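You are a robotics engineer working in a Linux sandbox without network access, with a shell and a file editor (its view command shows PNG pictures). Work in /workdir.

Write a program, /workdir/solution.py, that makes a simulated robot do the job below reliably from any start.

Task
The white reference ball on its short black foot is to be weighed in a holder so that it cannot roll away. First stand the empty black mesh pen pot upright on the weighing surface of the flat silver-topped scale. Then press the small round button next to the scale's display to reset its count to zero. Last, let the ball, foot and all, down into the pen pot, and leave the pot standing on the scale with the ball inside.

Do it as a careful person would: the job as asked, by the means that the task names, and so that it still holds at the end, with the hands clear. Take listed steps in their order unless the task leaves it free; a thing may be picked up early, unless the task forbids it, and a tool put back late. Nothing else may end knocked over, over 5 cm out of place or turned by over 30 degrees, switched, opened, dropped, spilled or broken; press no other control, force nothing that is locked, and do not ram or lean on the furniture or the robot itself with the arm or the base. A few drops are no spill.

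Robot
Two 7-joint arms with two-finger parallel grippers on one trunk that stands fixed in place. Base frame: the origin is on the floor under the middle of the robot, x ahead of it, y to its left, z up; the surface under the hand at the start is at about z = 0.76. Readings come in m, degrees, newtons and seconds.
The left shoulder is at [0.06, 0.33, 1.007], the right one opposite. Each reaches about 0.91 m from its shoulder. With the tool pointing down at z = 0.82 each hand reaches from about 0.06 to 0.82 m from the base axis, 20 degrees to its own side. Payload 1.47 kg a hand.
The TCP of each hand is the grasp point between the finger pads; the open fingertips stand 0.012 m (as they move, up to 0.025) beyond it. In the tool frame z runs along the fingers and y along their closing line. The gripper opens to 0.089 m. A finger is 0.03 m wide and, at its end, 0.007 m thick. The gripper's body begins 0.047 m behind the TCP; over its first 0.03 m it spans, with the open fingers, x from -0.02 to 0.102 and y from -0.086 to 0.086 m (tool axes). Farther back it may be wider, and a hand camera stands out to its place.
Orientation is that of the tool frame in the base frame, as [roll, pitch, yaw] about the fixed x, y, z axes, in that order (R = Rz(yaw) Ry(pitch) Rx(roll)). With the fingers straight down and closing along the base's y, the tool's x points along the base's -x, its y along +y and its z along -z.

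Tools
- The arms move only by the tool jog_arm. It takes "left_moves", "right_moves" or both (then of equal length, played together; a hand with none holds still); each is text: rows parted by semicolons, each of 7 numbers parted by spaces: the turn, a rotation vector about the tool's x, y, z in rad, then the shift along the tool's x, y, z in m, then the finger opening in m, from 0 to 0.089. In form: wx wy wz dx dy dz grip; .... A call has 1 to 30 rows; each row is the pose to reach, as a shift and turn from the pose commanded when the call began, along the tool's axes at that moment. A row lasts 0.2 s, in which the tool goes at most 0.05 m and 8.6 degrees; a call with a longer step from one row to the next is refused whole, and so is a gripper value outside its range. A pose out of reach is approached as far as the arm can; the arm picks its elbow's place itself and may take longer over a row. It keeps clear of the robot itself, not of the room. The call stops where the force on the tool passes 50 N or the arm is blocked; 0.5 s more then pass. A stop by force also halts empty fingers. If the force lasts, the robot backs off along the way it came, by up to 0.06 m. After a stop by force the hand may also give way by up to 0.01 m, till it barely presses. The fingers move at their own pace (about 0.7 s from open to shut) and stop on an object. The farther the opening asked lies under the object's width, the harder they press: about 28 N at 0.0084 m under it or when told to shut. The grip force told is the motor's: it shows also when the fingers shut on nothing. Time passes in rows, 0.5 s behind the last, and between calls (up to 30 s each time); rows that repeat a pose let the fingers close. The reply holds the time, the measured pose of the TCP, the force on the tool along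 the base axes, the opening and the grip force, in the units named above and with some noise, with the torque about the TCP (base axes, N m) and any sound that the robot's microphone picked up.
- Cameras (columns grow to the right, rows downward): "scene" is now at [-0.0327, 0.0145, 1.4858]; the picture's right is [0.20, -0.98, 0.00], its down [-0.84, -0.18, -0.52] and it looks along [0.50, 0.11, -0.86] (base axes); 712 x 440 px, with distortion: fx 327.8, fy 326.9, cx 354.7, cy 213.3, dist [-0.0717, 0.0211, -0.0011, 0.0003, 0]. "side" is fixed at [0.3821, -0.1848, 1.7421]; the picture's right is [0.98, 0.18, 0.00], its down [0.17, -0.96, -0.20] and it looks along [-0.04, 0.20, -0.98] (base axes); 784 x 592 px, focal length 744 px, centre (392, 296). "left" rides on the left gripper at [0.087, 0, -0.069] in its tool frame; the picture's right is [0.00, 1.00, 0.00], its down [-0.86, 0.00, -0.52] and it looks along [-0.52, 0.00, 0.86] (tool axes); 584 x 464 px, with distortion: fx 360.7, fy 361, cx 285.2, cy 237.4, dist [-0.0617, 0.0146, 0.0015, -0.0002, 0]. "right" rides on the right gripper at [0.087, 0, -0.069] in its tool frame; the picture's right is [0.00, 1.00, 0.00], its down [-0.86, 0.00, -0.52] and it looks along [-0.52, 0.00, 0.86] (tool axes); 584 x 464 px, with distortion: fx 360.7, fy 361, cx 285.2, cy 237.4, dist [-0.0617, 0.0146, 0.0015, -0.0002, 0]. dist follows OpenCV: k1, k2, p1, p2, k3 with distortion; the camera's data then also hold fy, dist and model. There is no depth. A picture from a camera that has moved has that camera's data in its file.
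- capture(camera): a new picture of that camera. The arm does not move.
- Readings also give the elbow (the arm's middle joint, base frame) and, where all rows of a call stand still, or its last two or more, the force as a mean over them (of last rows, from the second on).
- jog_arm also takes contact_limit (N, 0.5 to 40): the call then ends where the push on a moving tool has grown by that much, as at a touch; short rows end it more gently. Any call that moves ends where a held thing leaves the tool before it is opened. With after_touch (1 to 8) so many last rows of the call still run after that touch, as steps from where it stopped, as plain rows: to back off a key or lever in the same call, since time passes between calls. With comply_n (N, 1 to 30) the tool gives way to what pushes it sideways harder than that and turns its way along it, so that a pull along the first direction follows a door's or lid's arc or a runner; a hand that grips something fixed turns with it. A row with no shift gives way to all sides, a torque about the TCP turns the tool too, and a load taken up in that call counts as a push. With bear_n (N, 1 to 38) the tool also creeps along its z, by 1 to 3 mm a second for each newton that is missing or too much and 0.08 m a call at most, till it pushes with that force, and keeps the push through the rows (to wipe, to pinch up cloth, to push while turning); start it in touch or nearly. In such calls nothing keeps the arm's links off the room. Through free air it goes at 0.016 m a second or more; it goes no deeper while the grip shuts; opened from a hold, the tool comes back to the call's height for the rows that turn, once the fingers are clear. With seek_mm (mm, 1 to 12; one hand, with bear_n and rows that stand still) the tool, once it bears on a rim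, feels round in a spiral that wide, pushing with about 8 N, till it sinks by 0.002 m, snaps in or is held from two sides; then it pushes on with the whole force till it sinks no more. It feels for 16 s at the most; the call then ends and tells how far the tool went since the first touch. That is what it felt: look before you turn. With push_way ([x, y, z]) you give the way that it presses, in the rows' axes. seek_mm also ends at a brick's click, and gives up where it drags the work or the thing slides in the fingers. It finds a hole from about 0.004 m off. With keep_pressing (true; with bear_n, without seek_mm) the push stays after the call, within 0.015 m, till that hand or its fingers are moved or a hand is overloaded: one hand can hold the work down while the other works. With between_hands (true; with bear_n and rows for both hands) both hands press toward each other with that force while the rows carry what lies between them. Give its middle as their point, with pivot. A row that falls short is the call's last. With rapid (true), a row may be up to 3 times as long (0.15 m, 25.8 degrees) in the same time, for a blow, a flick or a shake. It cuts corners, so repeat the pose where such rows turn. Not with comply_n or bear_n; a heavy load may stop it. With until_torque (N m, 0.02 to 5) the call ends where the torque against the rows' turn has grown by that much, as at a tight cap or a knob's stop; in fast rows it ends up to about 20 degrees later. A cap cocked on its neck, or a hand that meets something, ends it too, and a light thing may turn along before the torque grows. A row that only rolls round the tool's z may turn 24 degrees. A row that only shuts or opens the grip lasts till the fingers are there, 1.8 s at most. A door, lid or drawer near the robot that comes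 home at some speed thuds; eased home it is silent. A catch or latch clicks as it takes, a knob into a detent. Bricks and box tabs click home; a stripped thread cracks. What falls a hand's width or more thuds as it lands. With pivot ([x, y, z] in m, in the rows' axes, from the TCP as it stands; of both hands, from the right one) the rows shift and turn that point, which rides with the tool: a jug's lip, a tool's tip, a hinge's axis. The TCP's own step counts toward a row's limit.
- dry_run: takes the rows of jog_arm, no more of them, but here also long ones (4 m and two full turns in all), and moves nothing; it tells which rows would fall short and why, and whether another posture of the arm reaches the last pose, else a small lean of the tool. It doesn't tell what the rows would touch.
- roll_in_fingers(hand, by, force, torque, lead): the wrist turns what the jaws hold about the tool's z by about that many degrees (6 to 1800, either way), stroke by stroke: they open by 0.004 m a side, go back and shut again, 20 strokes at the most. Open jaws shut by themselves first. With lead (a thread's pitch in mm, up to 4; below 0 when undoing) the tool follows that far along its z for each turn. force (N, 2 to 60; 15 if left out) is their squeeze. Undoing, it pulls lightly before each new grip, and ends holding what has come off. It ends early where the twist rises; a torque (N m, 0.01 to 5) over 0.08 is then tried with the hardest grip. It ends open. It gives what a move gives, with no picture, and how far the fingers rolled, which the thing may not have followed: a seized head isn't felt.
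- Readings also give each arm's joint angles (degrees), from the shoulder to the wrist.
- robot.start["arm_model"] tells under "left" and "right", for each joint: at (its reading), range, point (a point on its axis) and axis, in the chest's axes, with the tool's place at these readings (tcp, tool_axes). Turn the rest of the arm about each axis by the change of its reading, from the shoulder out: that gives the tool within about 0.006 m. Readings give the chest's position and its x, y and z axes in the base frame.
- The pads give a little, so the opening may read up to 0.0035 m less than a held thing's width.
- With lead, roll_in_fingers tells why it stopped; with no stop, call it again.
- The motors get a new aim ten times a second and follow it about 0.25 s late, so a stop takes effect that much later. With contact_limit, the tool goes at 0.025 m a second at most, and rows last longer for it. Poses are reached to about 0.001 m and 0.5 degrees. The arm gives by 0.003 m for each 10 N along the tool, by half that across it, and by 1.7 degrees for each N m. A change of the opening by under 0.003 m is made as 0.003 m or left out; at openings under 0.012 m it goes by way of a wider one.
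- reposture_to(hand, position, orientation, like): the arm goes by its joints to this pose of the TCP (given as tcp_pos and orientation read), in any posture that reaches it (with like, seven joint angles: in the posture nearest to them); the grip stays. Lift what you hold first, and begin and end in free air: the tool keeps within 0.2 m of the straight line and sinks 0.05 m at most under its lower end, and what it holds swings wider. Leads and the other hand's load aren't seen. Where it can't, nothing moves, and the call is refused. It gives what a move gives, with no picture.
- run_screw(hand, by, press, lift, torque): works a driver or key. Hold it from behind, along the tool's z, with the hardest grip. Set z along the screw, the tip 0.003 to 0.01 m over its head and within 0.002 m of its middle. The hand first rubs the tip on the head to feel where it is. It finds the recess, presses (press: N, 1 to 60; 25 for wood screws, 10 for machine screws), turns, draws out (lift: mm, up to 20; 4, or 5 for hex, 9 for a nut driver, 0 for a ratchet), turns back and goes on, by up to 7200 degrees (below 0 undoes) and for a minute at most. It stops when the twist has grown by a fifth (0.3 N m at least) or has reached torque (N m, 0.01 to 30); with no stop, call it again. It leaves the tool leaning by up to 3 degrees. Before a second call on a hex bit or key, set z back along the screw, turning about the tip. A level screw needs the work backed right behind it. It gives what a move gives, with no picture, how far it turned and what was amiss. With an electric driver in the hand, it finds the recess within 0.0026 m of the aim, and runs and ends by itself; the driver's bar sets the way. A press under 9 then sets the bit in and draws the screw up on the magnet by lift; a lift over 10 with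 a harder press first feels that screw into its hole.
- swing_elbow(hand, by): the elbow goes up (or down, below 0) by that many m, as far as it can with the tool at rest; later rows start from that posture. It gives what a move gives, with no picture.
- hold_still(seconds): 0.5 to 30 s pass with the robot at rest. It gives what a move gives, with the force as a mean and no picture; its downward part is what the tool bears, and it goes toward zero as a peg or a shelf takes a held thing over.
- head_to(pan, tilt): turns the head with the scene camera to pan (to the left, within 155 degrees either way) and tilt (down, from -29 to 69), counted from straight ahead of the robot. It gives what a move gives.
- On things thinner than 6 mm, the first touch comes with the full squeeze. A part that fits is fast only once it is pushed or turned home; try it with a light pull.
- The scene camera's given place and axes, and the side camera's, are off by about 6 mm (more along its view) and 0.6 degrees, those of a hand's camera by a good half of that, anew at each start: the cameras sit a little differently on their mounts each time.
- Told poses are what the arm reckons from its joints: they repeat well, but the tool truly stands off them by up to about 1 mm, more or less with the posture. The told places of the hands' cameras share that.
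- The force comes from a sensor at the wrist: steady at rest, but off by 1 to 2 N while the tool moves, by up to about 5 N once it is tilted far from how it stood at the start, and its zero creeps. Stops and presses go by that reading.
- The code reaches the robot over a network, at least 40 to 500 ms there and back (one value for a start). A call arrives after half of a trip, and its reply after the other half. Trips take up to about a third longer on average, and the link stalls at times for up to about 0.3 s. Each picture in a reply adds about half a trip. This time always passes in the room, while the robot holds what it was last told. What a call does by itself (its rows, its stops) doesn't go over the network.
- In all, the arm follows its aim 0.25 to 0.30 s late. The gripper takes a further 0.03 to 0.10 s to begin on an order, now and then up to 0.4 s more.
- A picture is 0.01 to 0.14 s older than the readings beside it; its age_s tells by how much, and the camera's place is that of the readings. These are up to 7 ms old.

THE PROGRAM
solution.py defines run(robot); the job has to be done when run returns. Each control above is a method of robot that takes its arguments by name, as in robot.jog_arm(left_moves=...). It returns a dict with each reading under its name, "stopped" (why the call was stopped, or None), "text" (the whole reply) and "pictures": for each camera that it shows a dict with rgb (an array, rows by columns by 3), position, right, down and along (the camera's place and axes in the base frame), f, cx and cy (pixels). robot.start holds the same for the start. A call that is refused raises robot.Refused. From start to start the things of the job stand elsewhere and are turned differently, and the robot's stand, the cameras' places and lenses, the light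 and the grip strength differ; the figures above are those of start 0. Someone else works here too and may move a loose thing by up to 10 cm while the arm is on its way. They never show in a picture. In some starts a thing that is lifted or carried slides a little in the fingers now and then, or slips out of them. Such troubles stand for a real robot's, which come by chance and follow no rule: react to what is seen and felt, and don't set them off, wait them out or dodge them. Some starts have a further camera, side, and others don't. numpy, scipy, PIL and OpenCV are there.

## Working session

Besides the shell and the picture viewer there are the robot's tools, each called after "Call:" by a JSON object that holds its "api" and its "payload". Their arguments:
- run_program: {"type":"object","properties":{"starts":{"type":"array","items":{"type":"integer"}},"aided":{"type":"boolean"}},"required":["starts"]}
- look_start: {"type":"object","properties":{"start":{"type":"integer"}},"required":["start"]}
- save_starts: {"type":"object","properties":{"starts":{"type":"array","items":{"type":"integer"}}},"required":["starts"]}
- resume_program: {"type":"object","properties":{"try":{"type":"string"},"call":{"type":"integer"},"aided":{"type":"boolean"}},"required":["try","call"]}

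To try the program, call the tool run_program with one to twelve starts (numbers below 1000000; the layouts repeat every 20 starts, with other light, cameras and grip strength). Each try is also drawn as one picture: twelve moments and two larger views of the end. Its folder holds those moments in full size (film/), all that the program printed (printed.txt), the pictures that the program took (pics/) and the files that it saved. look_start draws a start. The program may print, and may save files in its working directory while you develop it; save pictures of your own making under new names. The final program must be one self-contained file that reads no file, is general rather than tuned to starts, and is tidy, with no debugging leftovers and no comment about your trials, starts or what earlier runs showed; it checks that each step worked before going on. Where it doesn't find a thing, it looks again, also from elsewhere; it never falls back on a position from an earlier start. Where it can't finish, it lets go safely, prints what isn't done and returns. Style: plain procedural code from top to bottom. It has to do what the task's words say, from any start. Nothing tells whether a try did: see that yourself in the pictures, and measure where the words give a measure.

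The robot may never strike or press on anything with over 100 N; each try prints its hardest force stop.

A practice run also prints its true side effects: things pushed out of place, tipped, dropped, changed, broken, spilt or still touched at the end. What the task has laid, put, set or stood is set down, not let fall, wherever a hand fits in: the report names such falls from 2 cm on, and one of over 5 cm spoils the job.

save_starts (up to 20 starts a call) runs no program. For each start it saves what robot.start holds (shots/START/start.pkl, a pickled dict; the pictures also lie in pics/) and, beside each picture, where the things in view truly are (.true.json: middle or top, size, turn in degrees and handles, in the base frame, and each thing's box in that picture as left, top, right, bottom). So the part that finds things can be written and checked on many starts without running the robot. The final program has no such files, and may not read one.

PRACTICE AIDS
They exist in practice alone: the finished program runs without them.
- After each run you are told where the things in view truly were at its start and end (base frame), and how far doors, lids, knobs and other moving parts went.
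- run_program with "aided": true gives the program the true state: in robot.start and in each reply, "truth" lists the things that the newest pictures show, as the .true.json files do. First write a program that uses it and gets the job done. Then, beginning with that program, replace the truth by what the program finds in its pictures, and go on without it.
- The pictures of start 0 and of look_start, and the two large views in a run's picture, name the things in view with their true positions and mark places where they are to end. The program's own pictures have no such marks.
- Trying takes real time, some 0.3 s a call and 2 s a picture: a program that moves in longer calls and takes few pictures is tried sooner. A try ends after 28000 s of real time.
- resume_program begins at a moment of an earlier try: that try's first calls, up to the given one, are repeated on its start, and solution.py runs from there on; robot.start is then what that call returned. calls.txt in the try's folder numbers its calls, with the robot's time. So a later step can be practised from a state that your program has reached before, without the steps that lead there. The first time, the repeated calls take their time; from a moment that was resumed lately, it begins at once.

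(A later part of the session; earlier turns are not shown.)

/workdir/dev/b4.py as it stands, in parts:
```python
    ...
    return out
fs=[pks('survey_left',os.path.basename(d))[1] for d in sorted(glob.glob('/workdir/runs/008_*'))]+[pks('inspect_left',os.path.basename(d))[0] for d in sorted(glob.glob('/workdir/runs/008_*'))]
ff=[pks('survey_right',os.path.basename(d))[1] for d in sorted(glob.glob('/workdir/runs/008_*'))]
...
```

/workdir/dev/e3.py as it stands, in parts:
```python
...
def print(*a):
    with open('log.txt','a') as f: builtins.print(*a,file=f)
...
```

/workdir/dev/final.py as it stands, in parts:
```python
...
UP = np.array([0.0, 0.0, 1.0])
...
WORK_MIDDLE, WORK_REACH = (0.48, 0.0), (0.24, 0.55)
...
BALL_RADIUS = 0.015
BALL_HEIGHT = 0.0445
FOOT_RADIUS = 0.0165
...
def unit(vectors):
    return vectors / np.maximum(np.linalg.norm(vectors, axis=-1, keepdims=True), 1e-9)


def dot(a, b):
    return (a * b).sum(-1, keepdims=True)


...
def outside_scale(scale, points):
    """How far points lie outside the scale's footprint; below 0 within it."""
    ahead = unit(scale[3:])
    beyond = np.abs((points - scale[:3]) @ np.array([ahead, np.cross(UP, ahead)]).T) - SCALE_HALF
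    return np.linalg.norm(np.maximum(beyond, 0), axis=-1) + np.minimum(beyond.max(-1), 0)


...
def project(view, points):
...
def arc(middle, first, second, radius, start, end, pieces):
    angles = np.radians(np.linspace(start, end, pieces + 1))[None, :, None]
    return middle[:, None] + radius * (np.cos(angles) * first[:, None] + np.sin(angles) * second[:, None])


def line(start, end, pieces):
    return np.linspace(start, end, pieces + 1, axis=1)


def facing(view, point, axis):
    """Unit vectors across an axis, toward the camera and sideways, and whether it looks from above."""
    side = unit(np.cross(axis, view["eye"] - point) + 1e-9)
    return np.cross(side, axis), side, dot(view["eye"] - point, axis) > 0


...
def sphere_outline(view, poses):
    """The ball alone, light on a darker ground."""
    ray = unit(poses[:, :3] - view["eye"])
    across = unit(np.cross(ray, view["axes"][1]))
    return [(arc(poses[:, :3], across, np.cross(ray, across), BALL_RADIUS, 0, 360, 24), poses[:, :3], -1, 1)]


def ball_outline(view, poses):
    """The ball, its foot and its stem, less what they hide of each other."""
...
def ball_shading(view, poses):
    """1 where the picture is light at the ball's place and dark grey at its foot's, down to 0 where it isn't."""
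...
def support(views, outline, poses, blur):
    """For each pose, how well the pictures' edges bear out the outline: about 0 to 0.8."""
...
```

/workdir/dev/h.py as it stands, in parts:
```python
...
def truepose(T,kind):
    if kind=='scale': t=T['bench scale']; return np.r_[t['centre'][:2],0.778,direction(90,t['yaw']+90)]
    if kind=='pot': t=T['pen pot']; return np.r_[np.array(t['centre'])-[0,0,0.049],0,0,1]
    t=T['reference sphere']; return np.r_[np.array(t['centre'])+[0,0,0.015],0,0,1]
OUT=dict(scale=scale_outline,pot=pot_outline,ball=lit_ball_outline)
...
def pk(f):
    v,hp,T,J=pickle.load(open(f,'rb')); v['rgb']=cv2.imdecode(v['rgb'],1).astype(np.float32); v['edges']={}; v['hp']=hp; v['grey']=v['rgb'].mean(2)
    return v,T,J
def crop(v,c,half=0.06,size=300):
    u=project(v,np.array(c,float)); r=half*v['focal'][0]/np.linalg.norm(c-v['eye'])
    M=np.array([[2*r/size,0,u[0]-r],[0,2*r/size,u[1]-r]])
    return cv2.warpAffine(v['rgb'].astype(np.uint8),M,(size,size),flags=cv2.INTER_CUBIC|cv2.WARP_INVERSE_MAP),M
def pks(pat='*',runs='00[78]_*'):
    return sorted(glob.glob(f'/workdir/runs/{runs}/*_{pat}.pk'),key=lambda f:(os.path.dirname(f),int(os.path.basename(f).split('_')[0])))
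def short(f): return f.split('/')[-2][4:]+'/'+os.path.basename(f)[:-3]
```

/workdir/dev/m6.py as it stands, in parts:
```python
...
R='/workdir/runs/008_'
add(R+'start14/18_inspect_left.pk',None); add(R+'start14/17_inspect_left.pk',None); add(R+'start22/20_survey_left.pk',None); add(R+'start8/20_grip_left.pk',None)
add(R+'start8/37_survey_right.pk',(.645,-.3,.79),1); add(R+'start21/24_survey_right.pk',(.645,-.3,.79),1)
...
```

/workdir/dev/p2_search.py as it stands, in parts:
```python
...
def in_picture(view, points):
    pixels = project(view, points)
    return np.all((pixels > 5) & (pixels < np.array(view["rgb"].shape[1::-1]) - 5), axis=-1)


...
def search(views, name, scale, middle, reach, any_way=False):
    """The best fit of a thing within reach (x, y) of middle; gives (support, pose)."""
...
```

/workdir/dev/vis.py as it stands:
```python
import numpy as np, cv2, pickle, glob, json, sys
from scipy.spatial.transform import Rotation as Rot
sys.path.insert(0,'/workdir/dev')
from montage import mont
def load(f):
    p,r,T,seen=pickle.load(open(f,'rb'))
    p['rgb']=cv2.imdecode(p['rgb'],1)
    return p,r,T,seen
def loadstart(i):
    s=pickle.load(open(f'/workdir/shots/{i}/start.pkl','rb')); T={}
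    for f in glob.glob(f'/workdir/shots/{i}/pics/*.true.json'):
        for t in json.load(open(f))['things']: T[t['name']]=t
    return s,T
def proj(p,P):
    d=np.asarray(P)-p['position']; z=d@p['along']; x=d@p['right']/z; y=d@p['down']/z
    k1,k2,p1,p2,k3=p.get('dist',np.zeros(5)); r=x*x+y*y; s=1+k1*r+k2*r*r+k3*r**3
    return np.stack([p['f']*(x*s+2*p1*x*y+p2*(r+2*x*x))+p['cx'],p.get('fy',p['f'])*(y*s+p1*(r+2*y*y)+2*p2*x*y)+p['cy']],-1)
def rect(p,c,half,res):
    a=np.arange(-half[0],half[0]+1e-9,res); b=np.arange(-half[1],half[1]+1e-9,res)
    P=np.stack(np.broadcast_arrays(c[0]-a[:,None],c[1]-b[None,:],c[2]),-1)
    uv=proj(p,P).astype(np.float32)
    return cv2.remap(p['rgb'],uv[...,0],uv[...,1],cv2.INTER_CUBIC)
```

```bash
cd /workdir/dev && cat > t.py <<'E'
exec(open('h.py').read())
ims=[]
fs=pks('survey_left','012_start31')
for f in [fs[2],fs[4],fs[6],fs[8]]+pks('grip_left','012_start27')[2:4]:
    v,T,J=pk(f); S=truepose(T,'scale'); P=truepose(T,'ball')
    if 'grip' in f: x=J['ball']; s=support([v],ball_outline,x[None],1.2)[0]
    else: s,x=search([v],'ball',S,P,0.012)
    im,M=crop(v,np.array(T['reference sphere']['centre']),0.05,400); im0=im.copy()
    for l,c,sh,seen in ball_outline(v,x[None]):
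        for u in project(v,l[0]): cv2.circle(im,(int((u[0]-M[0,2])/M[0,0]),int((u[1]-M[1,2])/M[0,0])),1,(255,0,0) if sh>0 else (0,200,0),-1)
    cv2.putText(im,short(f)+' %.2f g%.2f'%(s,ball_shading(v,x[None])[0]),(5,15),0,0.5,(0,0,255),1); ims.append(im)
cv2.imwrite('/tmp/m.png',np.vstack([np.hstack(ims[:3]),np.hstack(ims[3:])])[...,::-1])
v,T,J=pk(fs[2]); w,T,J=pk(fs[6]); cv2.imwrite('/tmp/n.png',np.hstack([v['rgb'],w['rgb']])[...,::-1])
E
python t.py
```

```text
[ WARN:0@1.711] global loadsave.cpp:1063 imwrite_ Unsupported depth image for selected encoder is fallbacked to CV_8U.
```

View /tmp/m.png

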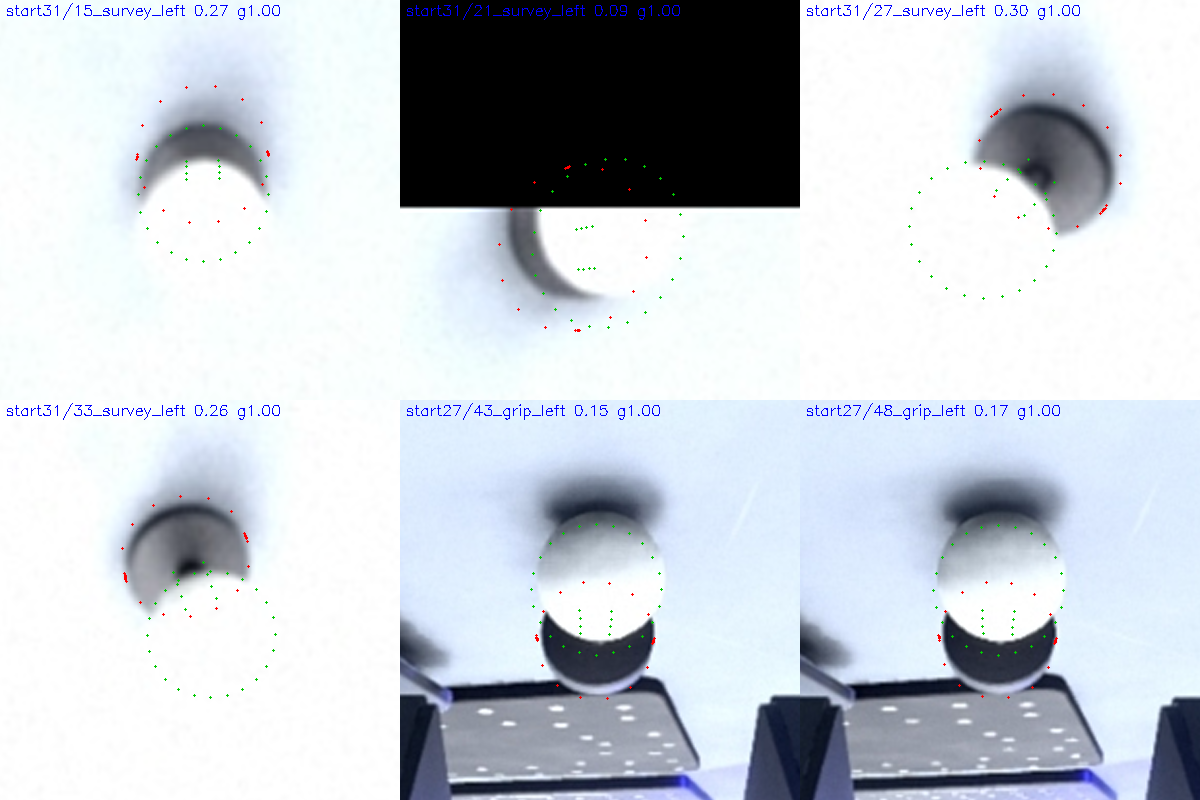

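View /tmp/n.png

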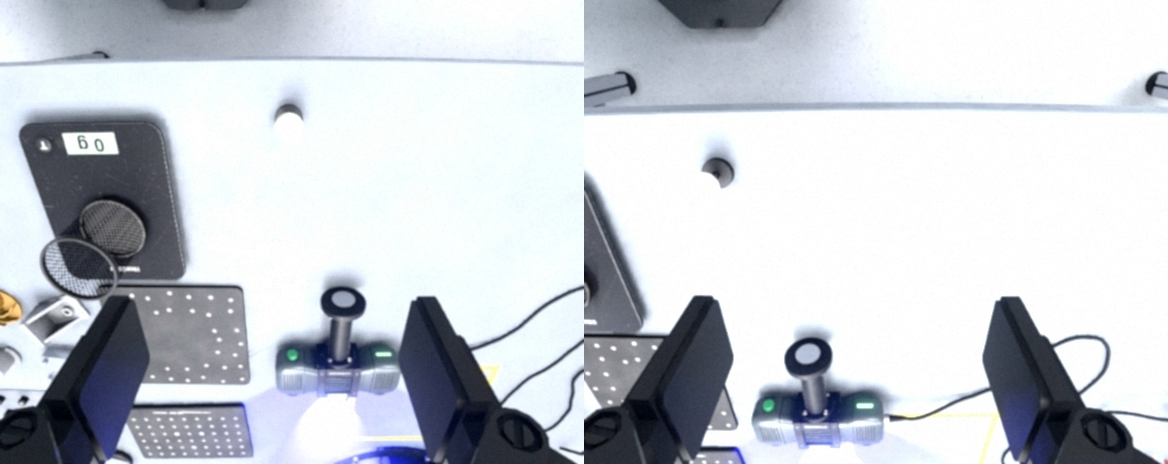

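```bash
cd /workdir/dev && cat > b6.py <<'E'
import sys
exec(open('h.py').read())
import multiprocessing as mp
exec(open(sys.argv[1]).read()) if len(sys.argv)>1 and sys.argv[1]!='-' else None
for a in sys.argv[2:]: exec(a)
def num(f): return int(os.path.basename(f).split('_')[0])
def info(f):
    v,T,J=pk(f); t=T['reference sphere']; return v,T,truepose(T,'scale'),np.array(t['centre']),t['tilt']
if not os.path.exists('b6_set.pk'):
    pos=[];neg=[];seen=set()
    for f in pks('*_left','0[01][0-9]_*'):
        who=f.split('_')[-2]
        if who not in('survey','inspect'): continue
        v,T,J=pk(f)
        if 'reference sphere' not in T or 'pen pot' not in T: continue
        v,T,S,c,tilt=info(f)
        key=(os.path.dirname(f),tuple((v['hp'][:3]*50).round()),tuple((c*100).round()))
        if key in seen: continue
        seen.add(key)
        if c[2]<0.7 or outside_scale(S,c)<0: continue
        u=project(v,c)
        if not(in_picture(v,c+UP*0.035) and in_picture(v,c-UP*0.035)) or u[1]<25: continue
        if u[1]>290 and (u[0]<175 or u[0]>395): continue
        pos.append((f,who,tilt>10))
    for d in('010_start25','012_start31','012_start27','008_start21'):
        ks=set()
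        for f in pks('survey_*',d)[4:]:
            v,T,J=pk(f); k=tuple((v['hp'][:3]*50).round())
            if k not in ks and (k[1]>0 or len([q for q in ks if q[1]<0])<2): ks.add(k); neg.append(f)
    pickle.dump((pos,neg),open('b6_set.pk','wb'))
pos,neg=pickle.load(open('b6_set.pk','rb'))
def tru(a):
    f,who,ly=a; v,T,S,c,tilt=info(f)
    s,x=search([v],'ball',S,c,0.012 if not ly else 0.02,ly)
    e=99 if x is None else np.linalg.norm((x[:3]-0.015*x[3:]-c)[:2])*1000
    return who+(' lying' if ly else ''),s,f.split('/')[-2][1:3]+short(f),e
_cand=candidates
def fal(f):
    global candidates
    v,T,S,c,tilt=info(f)
    candidates=lambda views,name,scale,spots,aw:_cand(views,name,scale,spots[np.linalg.norm(spots[:,:2]-c[:2],axis=1)>0.07],aw)
    r=[search([v],'ball',S,WORK_MIDDLE,WORK_REACH,aw) for aw in(False,True)]; candidates=_cand
    return [(s,f.split('/')[-2][1:3]+short(f)[5:10],None if x is None else (x[:2]-S[:2]).round(2)) for s,x in r]
with mp.Pool(2) as p: R=p.map(tru,pos,4); F=p.map(fal,neg,1)
for k in sorted({r[0] for r in R}):
    a=sorted((r[1],r[2],r[3]) for r in R if r[0]==k); e=np.array([r[2] for r in a])
    print('  %-13s n%3d p10 %.2f med %.2f err med %.1f p90 %.1f max %.1f |'%(k,len(a),a[len(a)//10][0],a[len(a)//2][0],np.median(e),np.percentile(e,90),e.max()),*['%.2f %s'%(q[0],q[1][:12]) for q in a[:4]])
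for i in(0,1): print('  false',i,*['%.2f %s %s'%q for q in sorted([r[i] for r in F],key=lambda q:-q[0])[:5]])
E
time python b6.py -
```

```text
  inspect       n 60 p10 0.35 med 0.41 err med 1.2 p90 2.3 max 3.7 | 0.27 08start14/18 0.30 10start25/18 0.31 08start14/17 0.33 12start29/30
  inspect lying n 37 p10 0.43 med 0.52 err med 1.2 p90 2.8 max 4.4 | 0.41 08start21/32 0.42 08start21/45 0.42 08start21/44 0.43 08start21/49
  survey        n 34 p10 0.28 med 0.42 err med 1.9 p90 4.9 max 8.0 | 0.25 12start29/01 0.25 10start25/01 0.26 12start31/33 0.28 12start31/01
  survey lying  n 18 p10 0.39 med 0.51 err med 2.8 p90 5.7 max 7.8 | 0.36 10start27/10 0.39 08start21/42 0.40 10start27/56 0.44 08start21/30
  false 0 0.23 0821/42 [ 0.04 -0.06] 0.19 1231/16 [ 0.21 -0.13] 0.19 1025/29 [ 0.21 -0.13] 0.18 0821/19 [-0.1   0.04] 0.18 1231/15 [ 0.22 -0.16]
  false 1 0.43 1231/27 [0.15 0.3 ] 0.43 1227/18 [0.15 0.31] 0.42 0821/42 [0.15 0.3 ] 0.41 0821/38 [0.14 0.29] 0.40 1231/33 [0.16 0.31]
real	1m49.244s
user	3m21.787s
sys	0m3.208s
```

```bash
cd /workdir/dev && cat > v1.py <<'E'
WT=0.3; WO=1.5; WF=1.0; WS=1.0; FLOOR=0
def ball_outline(view, poses):
    middle, axis = poses[:, :3], unit(poses[:, 3:])
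    foot = middle - (BALL_HEIGHT - 0.003) * axis
    near, side, from_above = facing(view, foot, axis)
    face = axis * np.where(from_above, 0.0025, -0.0025)
    def rays(points): return unit((points[:, 1:] + points[:, :-1]) / 2 - view["eye"])
    def over_foot(points):
        r = rays(points); t = dot(foot + face - view["eye"], axis)[:, None] / (dot(r, axis[:, None]) + 1e-9)
        return np.linalg.norm(view["eye"] + t * r - (foot + face)[:, None], axis=-1) < FOOT_RADIUS
    def over_ball(points):
        return np.linalg.norm(np.cross(rays(points), (middle - view["eye"])[:, None]), axis=-1) < BALL_RADIUS
    rim = sphere_outline(view, poses)[0][0]; o = over_foot(rim)
    curves = [(rim, middle, 0, WT * ~o), (rim, middle, -1, WO * (o & from_above))]
    parts = [(arc(foot + face, near, side, FOOT_RADIUS, 90, 270, 9), foot, 1, 1),
             (arc(foot - face, near, side, FOOT_RADIUS, -90, 90, 9), foot, 1, 1)]
    for out in (side, -side):
        stem, flank = foot + 0.004 * out, foot + FOOT_RADIUS * out
        parts += [(line(stem + 0.006 * axis, stem + 0.026 * axis, 4), foot + 0.015 * axis, 1, WS),
                  (line(flank - 0.001 * axis, flank + 0.001 * axis, 2), foot, 1, WF)]
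    for points, inner, shade, w in parts:
        hidden = np.where(from_above, over_ball(points), over_foot(points) & (inner is not foot))
        curves.append((points, inner, shade, w * ~hidden))
    weights = np.hstack([c[3] for c in curves]); mean = np.maximum(weights.sum(1, keepdims=True), FLOOR) / weights.shape[1]
    return [(p, i, s, w / mean) for p, i, s, w in curves]
E
time python b6.py v1.py
```

```text
  inspect       n 60 p10 0.51 med 0.56 err med 1.3 p90 2.4 max 3.9 | 0.49 12start29/30 0.51 12start29/29 0.51 09start21/17 0.51 09start21/18
  inspect lying n 37 p10 0.27 med 0.32 err med 5.8 p90 23.9 max 39.3 | 0.20 12start29/36 0.23 10start27/68 0.27 12start30/30 0.27 12start27/42
  survey        n 34 p10 0.48 med 0.54 err med 1.9 p90 4.2 max 8.1 | 0.35 12start29/01 0.39 10start25/01 0.47 12start31/01 0.48 09start21/20
  survey lying  n 18 p10 0.30 med 0.35 err med 7.5 p90 25.9 max 26.5 | 0.27 12start29/34 0.30 12start30/27 0.31 08start8/26_ 0.33 12start27/39
  false 0 0.22 1025/88 [-0.11  0.07] 0.21 0821/20 [-0.1  -0.03] 0.20 1025/40 [-0.11  0.07] 0.19 1025/15 [-0.1   0.03] 0.18 1025/29 [ 0.21 -0.13]
  false 1 0.39 0821/20 [ 0.14 -0.01] 0.38 1025/52 [0.06 0.03] 0.38 1025/16 [ 0.05 -0.05] 0.37 0821/42 [0.01 0.11] 0.37 0821/19 [ 0.16 -0.12]
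real	2m0.896s
user	3m55.296s
sys	0m3.188s
```

```bash
cd /workdir/dev && cat > t.py <<'E'
exec(open('h.py').read())
pos,neg=pickle.load(open('b6_set.pk','rb'))
L=[p for p in pos if p[2]]
L=[p for p in L if p[1]=='survey'][::2][:8]+[p for p in L if p[1]=='inspect'][::3][:12]+[p for p in pos if 'start29/01' in p[0] or 'start25/01' in p[0] or 'start29/30' in p[0] or 'start25/18' in p[0]]
ims=[]
for f,who,ly in L[:24]:
    v,T,J=pk(f); im,M=crop(v,np.array(T['reference sphere']['centre']),0.045,220)
    cv2.putText(im,short(f)[5:16],(5,15),0,0.5,(0,0,255),1); ims.append(im)
while len(ims)<24: ims.append(ims[0]*0)
cv2.imwrite('/tmp/m.png',np.vstack([np.hstack(ims[i:i+6]) for i in range(0,24,6)])[...,::-1])
E
python t.py
```

```text
(no output)
```

View /tmp/m.png

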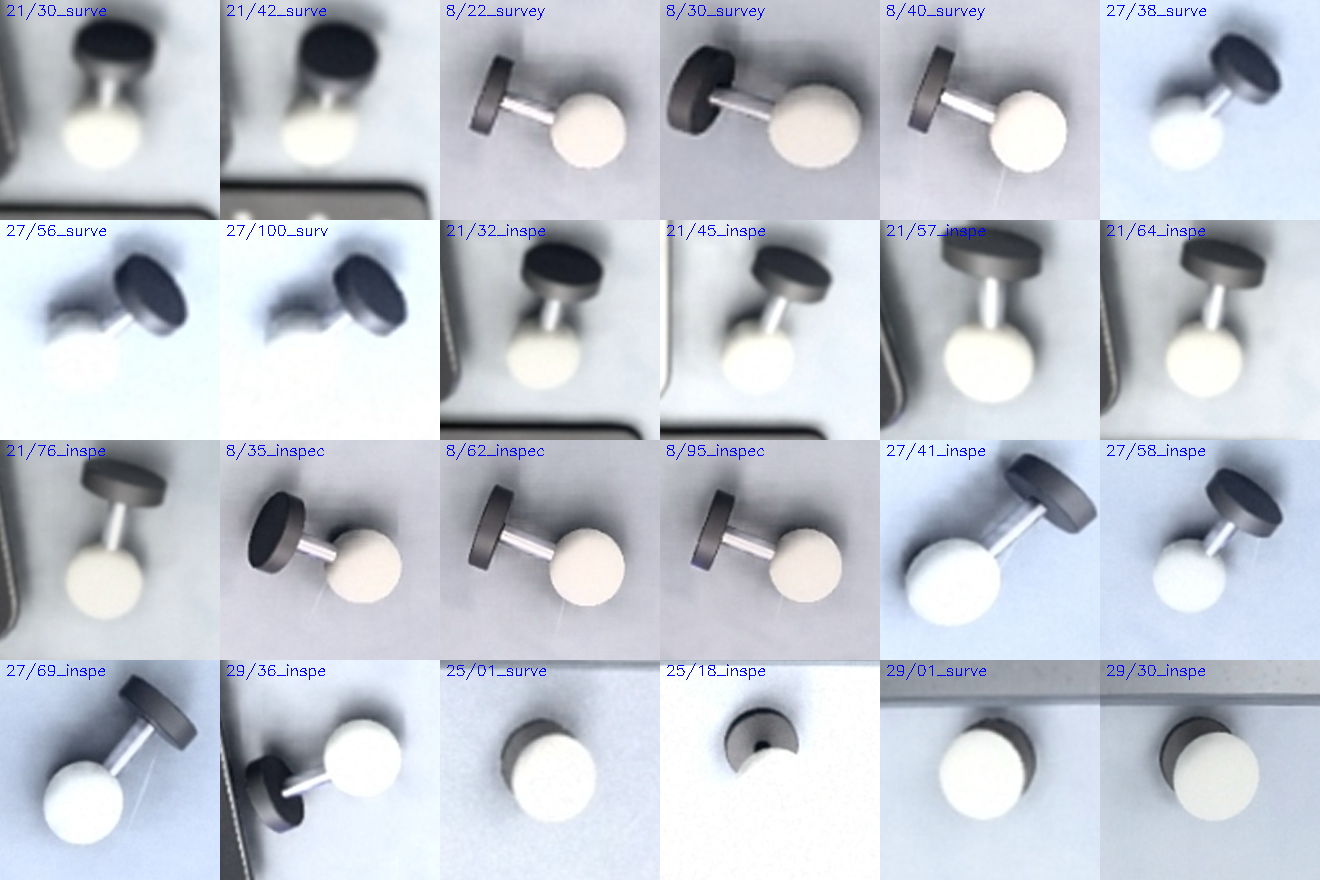

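```bash
cd /workdir/dev && sed -i 's/foot + 0.015 \* axis, 1, WS)/foot + 0.015 * axis, SS, WS)/; s/(rim, middle, 0, WT \* ~o)/(rim, middle, SR, WT * ~o)/; s/^WT=0.3;/SS=0; SR=0; WT=0.3;/' v1.py && for c in "WT=0.3" "WT=0.6" "WT=0.6;SR=-1" "WT=0.6;SR=-1;WS=2;WF=2"; do echo "$c"; python b6.py v1.py "$c"; done
```

```text
WT=0.3
  inspect       n 60 p10 0.52 med 0.56 err med 1.3 p90 2.3 max 3.9 | 0.49 12start29/30 0.51 12start29/29 0.51 09start21/17 0.51 09start21/18
  inspect lying n 37 p10 0.47 med 0.52 err med 1.7 p90 3.9 max 8.3 | 0.28 12start29/36 0.46 08start21/65 0.47 08start21/32 0.47 08start21/49
  survey        n 34 p10 0.48 med 0.55 err med 1.9 p90 4.2 max 7.9 | 0.35 12start29/01 0.39 10start25/01 0.47 12start31/01 0.48 09start21/20
  survey lying  n 18 p10 0.46 med 0.52 err med 2.7 p90 5.7 max 17.7 | 0.34 12start29/34 0.46 10start27/10 0.47 08start21/30 0.48 10start27/56
  false 0 0.24 1025/88 [-0.11  0.07] 0.22 1025/40 [-0.11  0.07] 0.21 1231/16 [ 0.21 -0.13] 0.21 0821/20 [-0.1  -0.03] 0.20 1025/16 [ 0.22 -0.13]
  false 1 0.42 1025/15 [0.05 0.08] 0.40 1025/28 [0.06 0.04] 0.40 1025/52 [0.06 0.04] 0.40 1025/16 [-0.02 -0.05] 0.39 0821/20 [ 0.14 -0.01]
WT=0.6
  inspect       n 60 p10 0.48 med 0.54 err med 1.2 p90 2.3 max 3.7 | 0.43 08start14/18 0.46 08start14/17 0.46 09start21/17 0.48 10start25/18
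  inspect lying n 37 p10 0.44 med 0.52 err med 1.3 p90 2.8 max 4.1 | 0.32 12start29/36 0.38 08start21/32 0.43 08start21/44 0.44 08start21/49
  survey        n 34 p10 0.43 med 0.53 err med 2.0 p90 3.9 max 7.9 | 0.35 12start29/01 0.39 10start25/01 0.42 12start31/33 0.43 12start31/55
  survey lying  n 18 p10 0.39 med 0.51 err med 2.6 p90 6.0 max 8.7 | 0.38 12start29/34 0.39 10start27/10 0.41 08start21/42 0.42 10start27/56
  false 0 0.24 1025/88 [-0.11  0.07] 0.22 1025/40 [-0.11  0.07] 0.21 0821/20 [-0.1  -0.03] 0.20 1231/16 [ 0.21 -0.13] 0.19 1231/15 [-0.1   0.04]
  false 1 0.57 1231/27 [0.15 0.3 ] 0.50 1231/55 [0.16 0.31] 0.37 1025/15 [0.05 0.08] 0.36 0821/19 [ 0.16 -0.12] 0.35 1025/16 [ 0.05 -0.05]
WT=0.6;SR=-1
  inspect       n 60 p10 0.47 med 0.53 err med 1.2 p90 2.3 max 3.7 | 0.42 08start14/17 0.43 08start14/18 0.45 09start21/17 0.46 08start21/25
  inspect lying n 37 p10 0.43 med 0.52 err med 1.3 p90 2.7 max 4.0 | 0.37 08start21/32 0.38 12start29/36 0.43 08start21/44 0.43 08start21/49
  survey        n 34 p10 0.42 med 0.52 err med 1.9 p90 3.9 max 7.4 | 0.35 12start29/01 0.39 10start25/01 0.41 12start30/34 0.42 12start31/33
  survey lying  n 18 p10 0.38 med 0.50 err med 2.6 p90 5.9 max 7.1 | 0.37 08start21/42 0.38 12start29/34 0.39 10start27/10 0.42 10start27/56
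  false 0 0.24 1025/88 [-0.11  0.07] 0.22 1025/40 [-0.11  0.07] 0.19 1231/15 [-0.1   0.04] 0.18 1025/15 [-0.1   0.03] 0.17 1025/29 [ 0.21 -0.13]
  false 1 0.57 1231/27 [0.15 0.3 ] 0.54 0821/38 [0.14 0.29] 0.50 1231/55 [0.16 0.31] 0.34 1025/16 [ 0.05 -0.05] 0.32 0821/42 [0.01 0.11]
WT=0.6;SR=-1;WS=2;WF=2
  inspect       n 60 p10 0.44 med 0.50 err med 1.5 p90 2.7 max 4.3 | 0.41 09start21/17 0.41 08start21/25 0.42 08start14/17 0.42 08start14/18
  inspect lying n 37 p10 0.45 med 0.52 err med 1.5 p90 2.7 max 4.0 | 0.38 12start29/36 0.43 08start21/49 0.44 08start21/65 0.45 08start21/61
  survey        n 34 p10 0.41 med 0.49 err med 2.2 p90 4.2 max 8.4 | 0.35 12start29/01 0.37 10start25/01 0.41 12start31/33 0.41 12start31/55
  survey lying  n 18 p10 0.38 med 0.50 err med 2.6 p90 5.1 max 7.3 | 0.36 12start29/34 0.38 10start27/10 0.41 08start21/42 0.42 10start27/56
  false 0 0.18 1227/19 [-0.17 -0.37] 0.18 1025/88 [-0.11  0.07] 0.16 1231/16 [-0.1  -0.01] 0.16 1231/15 [-0.1   0.04] 0.16 1025/15 [-0.1   0.03]
  false 1 0.35 0821/42 [ 0.08 -0.1 ] 0.30 1231/21 [ 0.22 -0.19] 0.30 1231/43 [ 0.22 -0.19] 0.30 1231/16 [0.06 0.09] 0.29 1231/15 [ 0.23 -0.19]
```

```bash
cd /workdir/runs && for s in 30 29; do echo == $s;  awk '/DROPPED/{f=1} f' 012_start$s/log.txt | grep  "TRUTH\|<<<\|>>>\|confirm\|plan_carry\|FALSE\|fingers\|search ball 2 0.045" | head -64 | cut -c1-250; done
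```

```text
== 30
 138.8 >>> set_down
 140.2 fingers left 0.05 0.0503 0.1
 152.2    TRUTH reference sphere [0.619, 0.207, 0.775] tilt 92
 152.2 >>> lower_ball
 181.1   search ball 2 0.045 True fit 0.55 [ 0.6079  0.1987  0.7723 -0.8051 -0.5905  0.0566] err [ 1.   0.6 -3.6] tilt 87/92 2.2s
 181.1 <<< inspect True
 181.1 <<< plan_grasp [ 0.6053  0.1969  0.7874  0.1213 -0.1654  0.6328]
 188.2   confirm ball fit 0.52 moved [0.8 0.1] err [ 1.7  0.7 -3.6] tilt 87/92
 189.6   confirm ball fit 0.42 moved [-0.8 -0.8] err [ 0.9 -0.2 -3.6] tilt 87/92
 194.3 fingers left 0.027 0.0292 18.2
 194.3 <<< grip [-0.0005 -0.0001  0.0153  0.9671  0.0021 -0.2545]
 194.3 <<< depth_in_hand -0.0004999999999999935
 194.3 plan_carry [array([ 0.605,  0.196,  0.839,  7.051, -9.089, 36.33 ]), array([  0.583,   0.164,   0.839, -70.287, -26.893, 111.061]), array([  0.583,   0.164,   0.839, -70.287, -26.893, 111.061])]
 201.1 >>> set_down
 204.3 move l [0.583  0.163  0.8085] [-70. -27. 111.] miss [-0.7 -1.1 28.5] lim 3 F [0.2, -0.3, 0.8] w 0.0292 FALSE stopped in row 12 (left hand): the force on the tool changed by as much as was asked; the 
 205.6 fingers left 0.05 0.0503 0.1
 215.1    TRUTH reference sphere [0.584, 0.155, 0.789] tilt 0
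 215.1 >>> lower_ball
 228.7   search ball 2 0.045 True fit 0.23 [ 0.6165  0.1425  0.7512  0.917  -0.3392 -0.2099] err [ 18.7  -7.4 -34.6] tilt 102/0 2.8s
 228.7 <<< inspect True
 228.7 <<< plan_grasp [ 0.5821  0.1554  0.82    0.     -0.      0.    ]
 235.0   confirm ball fit 0.38 moved [0.7 0.1] err [-1.2  0.4  0.5] tilt 0/0
 236.5   confirm ball fit 0.40 moved [-0.9  0.2] err [-2.1  0.6  0.5] tilt 0/0
 241.2 fingers left 0.027 0.0292 18.3
 241.2 <<< grip [-0.     -0.      0.0151 -0.007   0.0017 -1.    ]
 241.2 <<< depth_in_hand 0.0010000000000000078
 241.2 plan_carry [array([ 0.582,  0.156,  0.85 ,  0.103, -0.399,  0.4  ]), array([ 0.588,  0.151,  0.85 ,  0.103, -0.399,  0.4  ]), array([ 0.588,  0.151,  0.85 ,  0.103, -0.399,  0.4  ])]
 243.8    TRUTH reference sphere [0.59, 0.152, 0.819] tilt 0
 243.8 <<< depth_in_hand 0.0010000000000000078
 248.1    TRUTH reference sphere [0.59, 0.004, 0.924] tilt 0
 248.1   confirm pot fit 0.27 moved [-2.6  1.4] err [-1.2  0.4  0. ] tilt 0/0
 253.9 move l [0.5848 0.0047 0.8531] [-0. -0. -0.] miss [0.  0.3 9.6] lim 2 F [0.2, -0.1, 0.2] w 0.0292 FALSE stopped in row 8 (left hand): the force on the tool changed by as much as was asked; the c
 255.9 fingers left 0.033 0.0332 0.1
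 260.2    TRUTH reference sphere [0.584, 0.009, 0.811] tilt 0
 295.9 <<< ball_in_pot True
== 29
 199.2 >>> set_down
 200.5 fingers left 0.05 0.0503 0.0
 211.4    TRUTH reference sphere [0.504, 0.125, 0.775] tilt 91
 211.4 >>> lower_ball
 240.5   search ball 2 0.045 True fit 0.47 [ 0.4975  0.1387  0.7776 -0.4299  0.8999  0.0731] err [-0.   0.2  1.5] tilt 86/91 2.7s
 240.5 <<< inspect True
 240.5 <<< plan_grasp [ 0.4912  0.1519  0.7848 -1.1151 -0.5326  2.0164]
 252.8   confirm ball fit 0.35 moved [1.4 2.7] err [1.4 2.9 3.6] tilt 86/91
 254.2   confirm ball fit 0.28 moved [0.3 0.1] err [1.7 3.  3.6] tilt 86/91
 258.0 move l [0.4925 0.1571 0.7855] [-64. -30. 115.] miss [-0.5  2.4  0.7] lim 4 F [0.6, -1.6, 1.3] w 0.05 FALSE stopped in row 4 (left hand): the force on the tool changed by as much as was asked; the c
 259.1 fingers left 0.05 0.05 0.0
 260.6 <<< grip None
 268.8 >>> lower_ball
 298.9   search ball 2 0.045 True fit 0.47 [ 0.4982  0.1383  0.7758 -0.4313  0.8998  0.0658] err [ 0.6 -0.2 -0.2] tilt 86/91 3.4s
 298.9 <<< inspect True
 298.9 <<< plan_grasp [ 0.4918  0.1515  0.7844 -1.121  -0.5374  2.0178]
 311.8   confirm ball fit 0.34 moved [1.  3.2] err [1.6 3.  3.4] tilt 86/91
 313.2   confirm ball fit 0.31 moved [-0.  -0.5] err [1.6 2.6 3.4] tilt 86/91
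 316.9 move l [0.4914 0.1569 0.7855] [-64. -31. 116.] miss [-1.4  2.6  1.1] lim 4 F [0.1, -1.9, 1.6] w 0.05 FALSE stopped in row 4 (left hand): the force on the tool changed by as much as was asked; the c
 318.0 fingers left 0.05 0.05 0.0
 319.6 <<< grip None
 327.7 >>> lower_ball
 355.1   search ball 2 0.045 True fit 0.48 [ 0.4978  0.1386  0.7771 -0.4335  0.8977  0.0782] err [0.3 0.1 0.9] tilt 86/91 3.3s
 355.1 <<< inspect True
 355.1 <<< plan_grasp [ 0.4914  0.1517  0.7851 -1.1082 -0.5352  2.0207]
 367.8   confirm ball fit 0.36 moved [1.3 3. ] err [1.5 3.1 3.8] tilt 86/91
 369.3   confirm ball fit 0.30 moved [-0.1 -0.2] err [1.5 2.9 3.8] tilt 86/91
 374.2 fingers left 0.027 0.0292 18.4
 374.2 <<< grip [-0.001   0.0001  0.0157 -0.2658  0.005  -0.964 ]
 374.2    TRUTH reference sphere [0.505, 0.125, 0.775] tilt 92
 374.2 <<< depth_in_hand 0.002500000000000009
 374.2 plan_carry [array([  0.493,   0.154,   0.849, -63.258, -30.207, 115.381]), array([  0.488,   0.156,   0.849, -15.097,  -3.117, 280.578]), array([  0.488,   0.156,   0.849, -15.097,  -3.117, 280.578])]
 384.4 >>> set_down
 387.3 move l [0.488  0.1559 0.8239] [-15.  -3. 281.] miss [ 0.4 -0.4 43.9] lim 3 F [0.1, -0.4, 0.2] w 0.0292 FALSE stopped in row 11 (left hand): the force on the tool changed by as much as was asked; the 
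 388.7 fingers left 0.05 0.0503 0.1
 400.9    TRUTH reference sphere [0.492, 0.151, 0.789] tilt 0
 400.9 >>> lower_ball
 418.4   search ball 2 0.045 True fit 0.25 [ 0.5247  0.138   0.7518  0.9116 -0.3547 -0.2077] err [ 19.   -7.6 -34.1] tilt 102/0 1.6s
 418.4 <<< inspect True
 418.4 <<< plan_grasp [ 0.4915  0.1514  0.82    0.     -0.      0.    ]
 423.4   confirm ball fit 0.43 moved [0.  0.1] err [-0.4  0.5  0.5] tilt 0/0
 424.8   confirm ball fit 0.45 moved [-0.3  0.1] err [-0.7  0.6  0.5] tilt 0/0
 429.9 fingers left 0.027 0.0296 16.7
 429.9 <<< grip [-0.      0.      0.015  -0.0035  0.0017 -1.    ]
 429.9 <<< depth_in_hand 0.0005000000000000074
 429.9 plan_carry [array([ 0.491,  0.152,  0.85 ,  0.099, -0.201, -0.3  ]), array([ 0.491,  0.15 ,  0.85 ,  0.099, -0.201, -0.3  ]), array([ 0.491,  0.15 ,  0.85 ,  0.099, -0.201, -0.3  ])]
 432.5    TRUTH reference sphere [0.492, 0.149, 0.82] tilt 0
 432.5 <<< depth_in_hand 0.0010000000000000078
 436.5    TRUTH reference sphere [0.491, 0.001, 0.924] tilt 0
 436.5   confirm pot fit 0.27 moved [-1.8 -1.4] err [-0.4  0.2  0. ] tilt 0/0
 442.3 move l [ 0.4877 -0.0013  0.8537] [ 0. -0. -0.] miss [ 0.1 -0.5 10.2] lim 2 F [0.0, 0.2, -0.6] w 0.0296 FALSE stopped in row 7 (left hand): the force on the tool changed by as much as was asked; the c
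 444.6 fingers left 0.033 0.0326 0.0
 448.6    TRUTH reference sphere [0.489, -0.004, 0.811] tilt 0
 460.1 <<< ball_in_pot True
```

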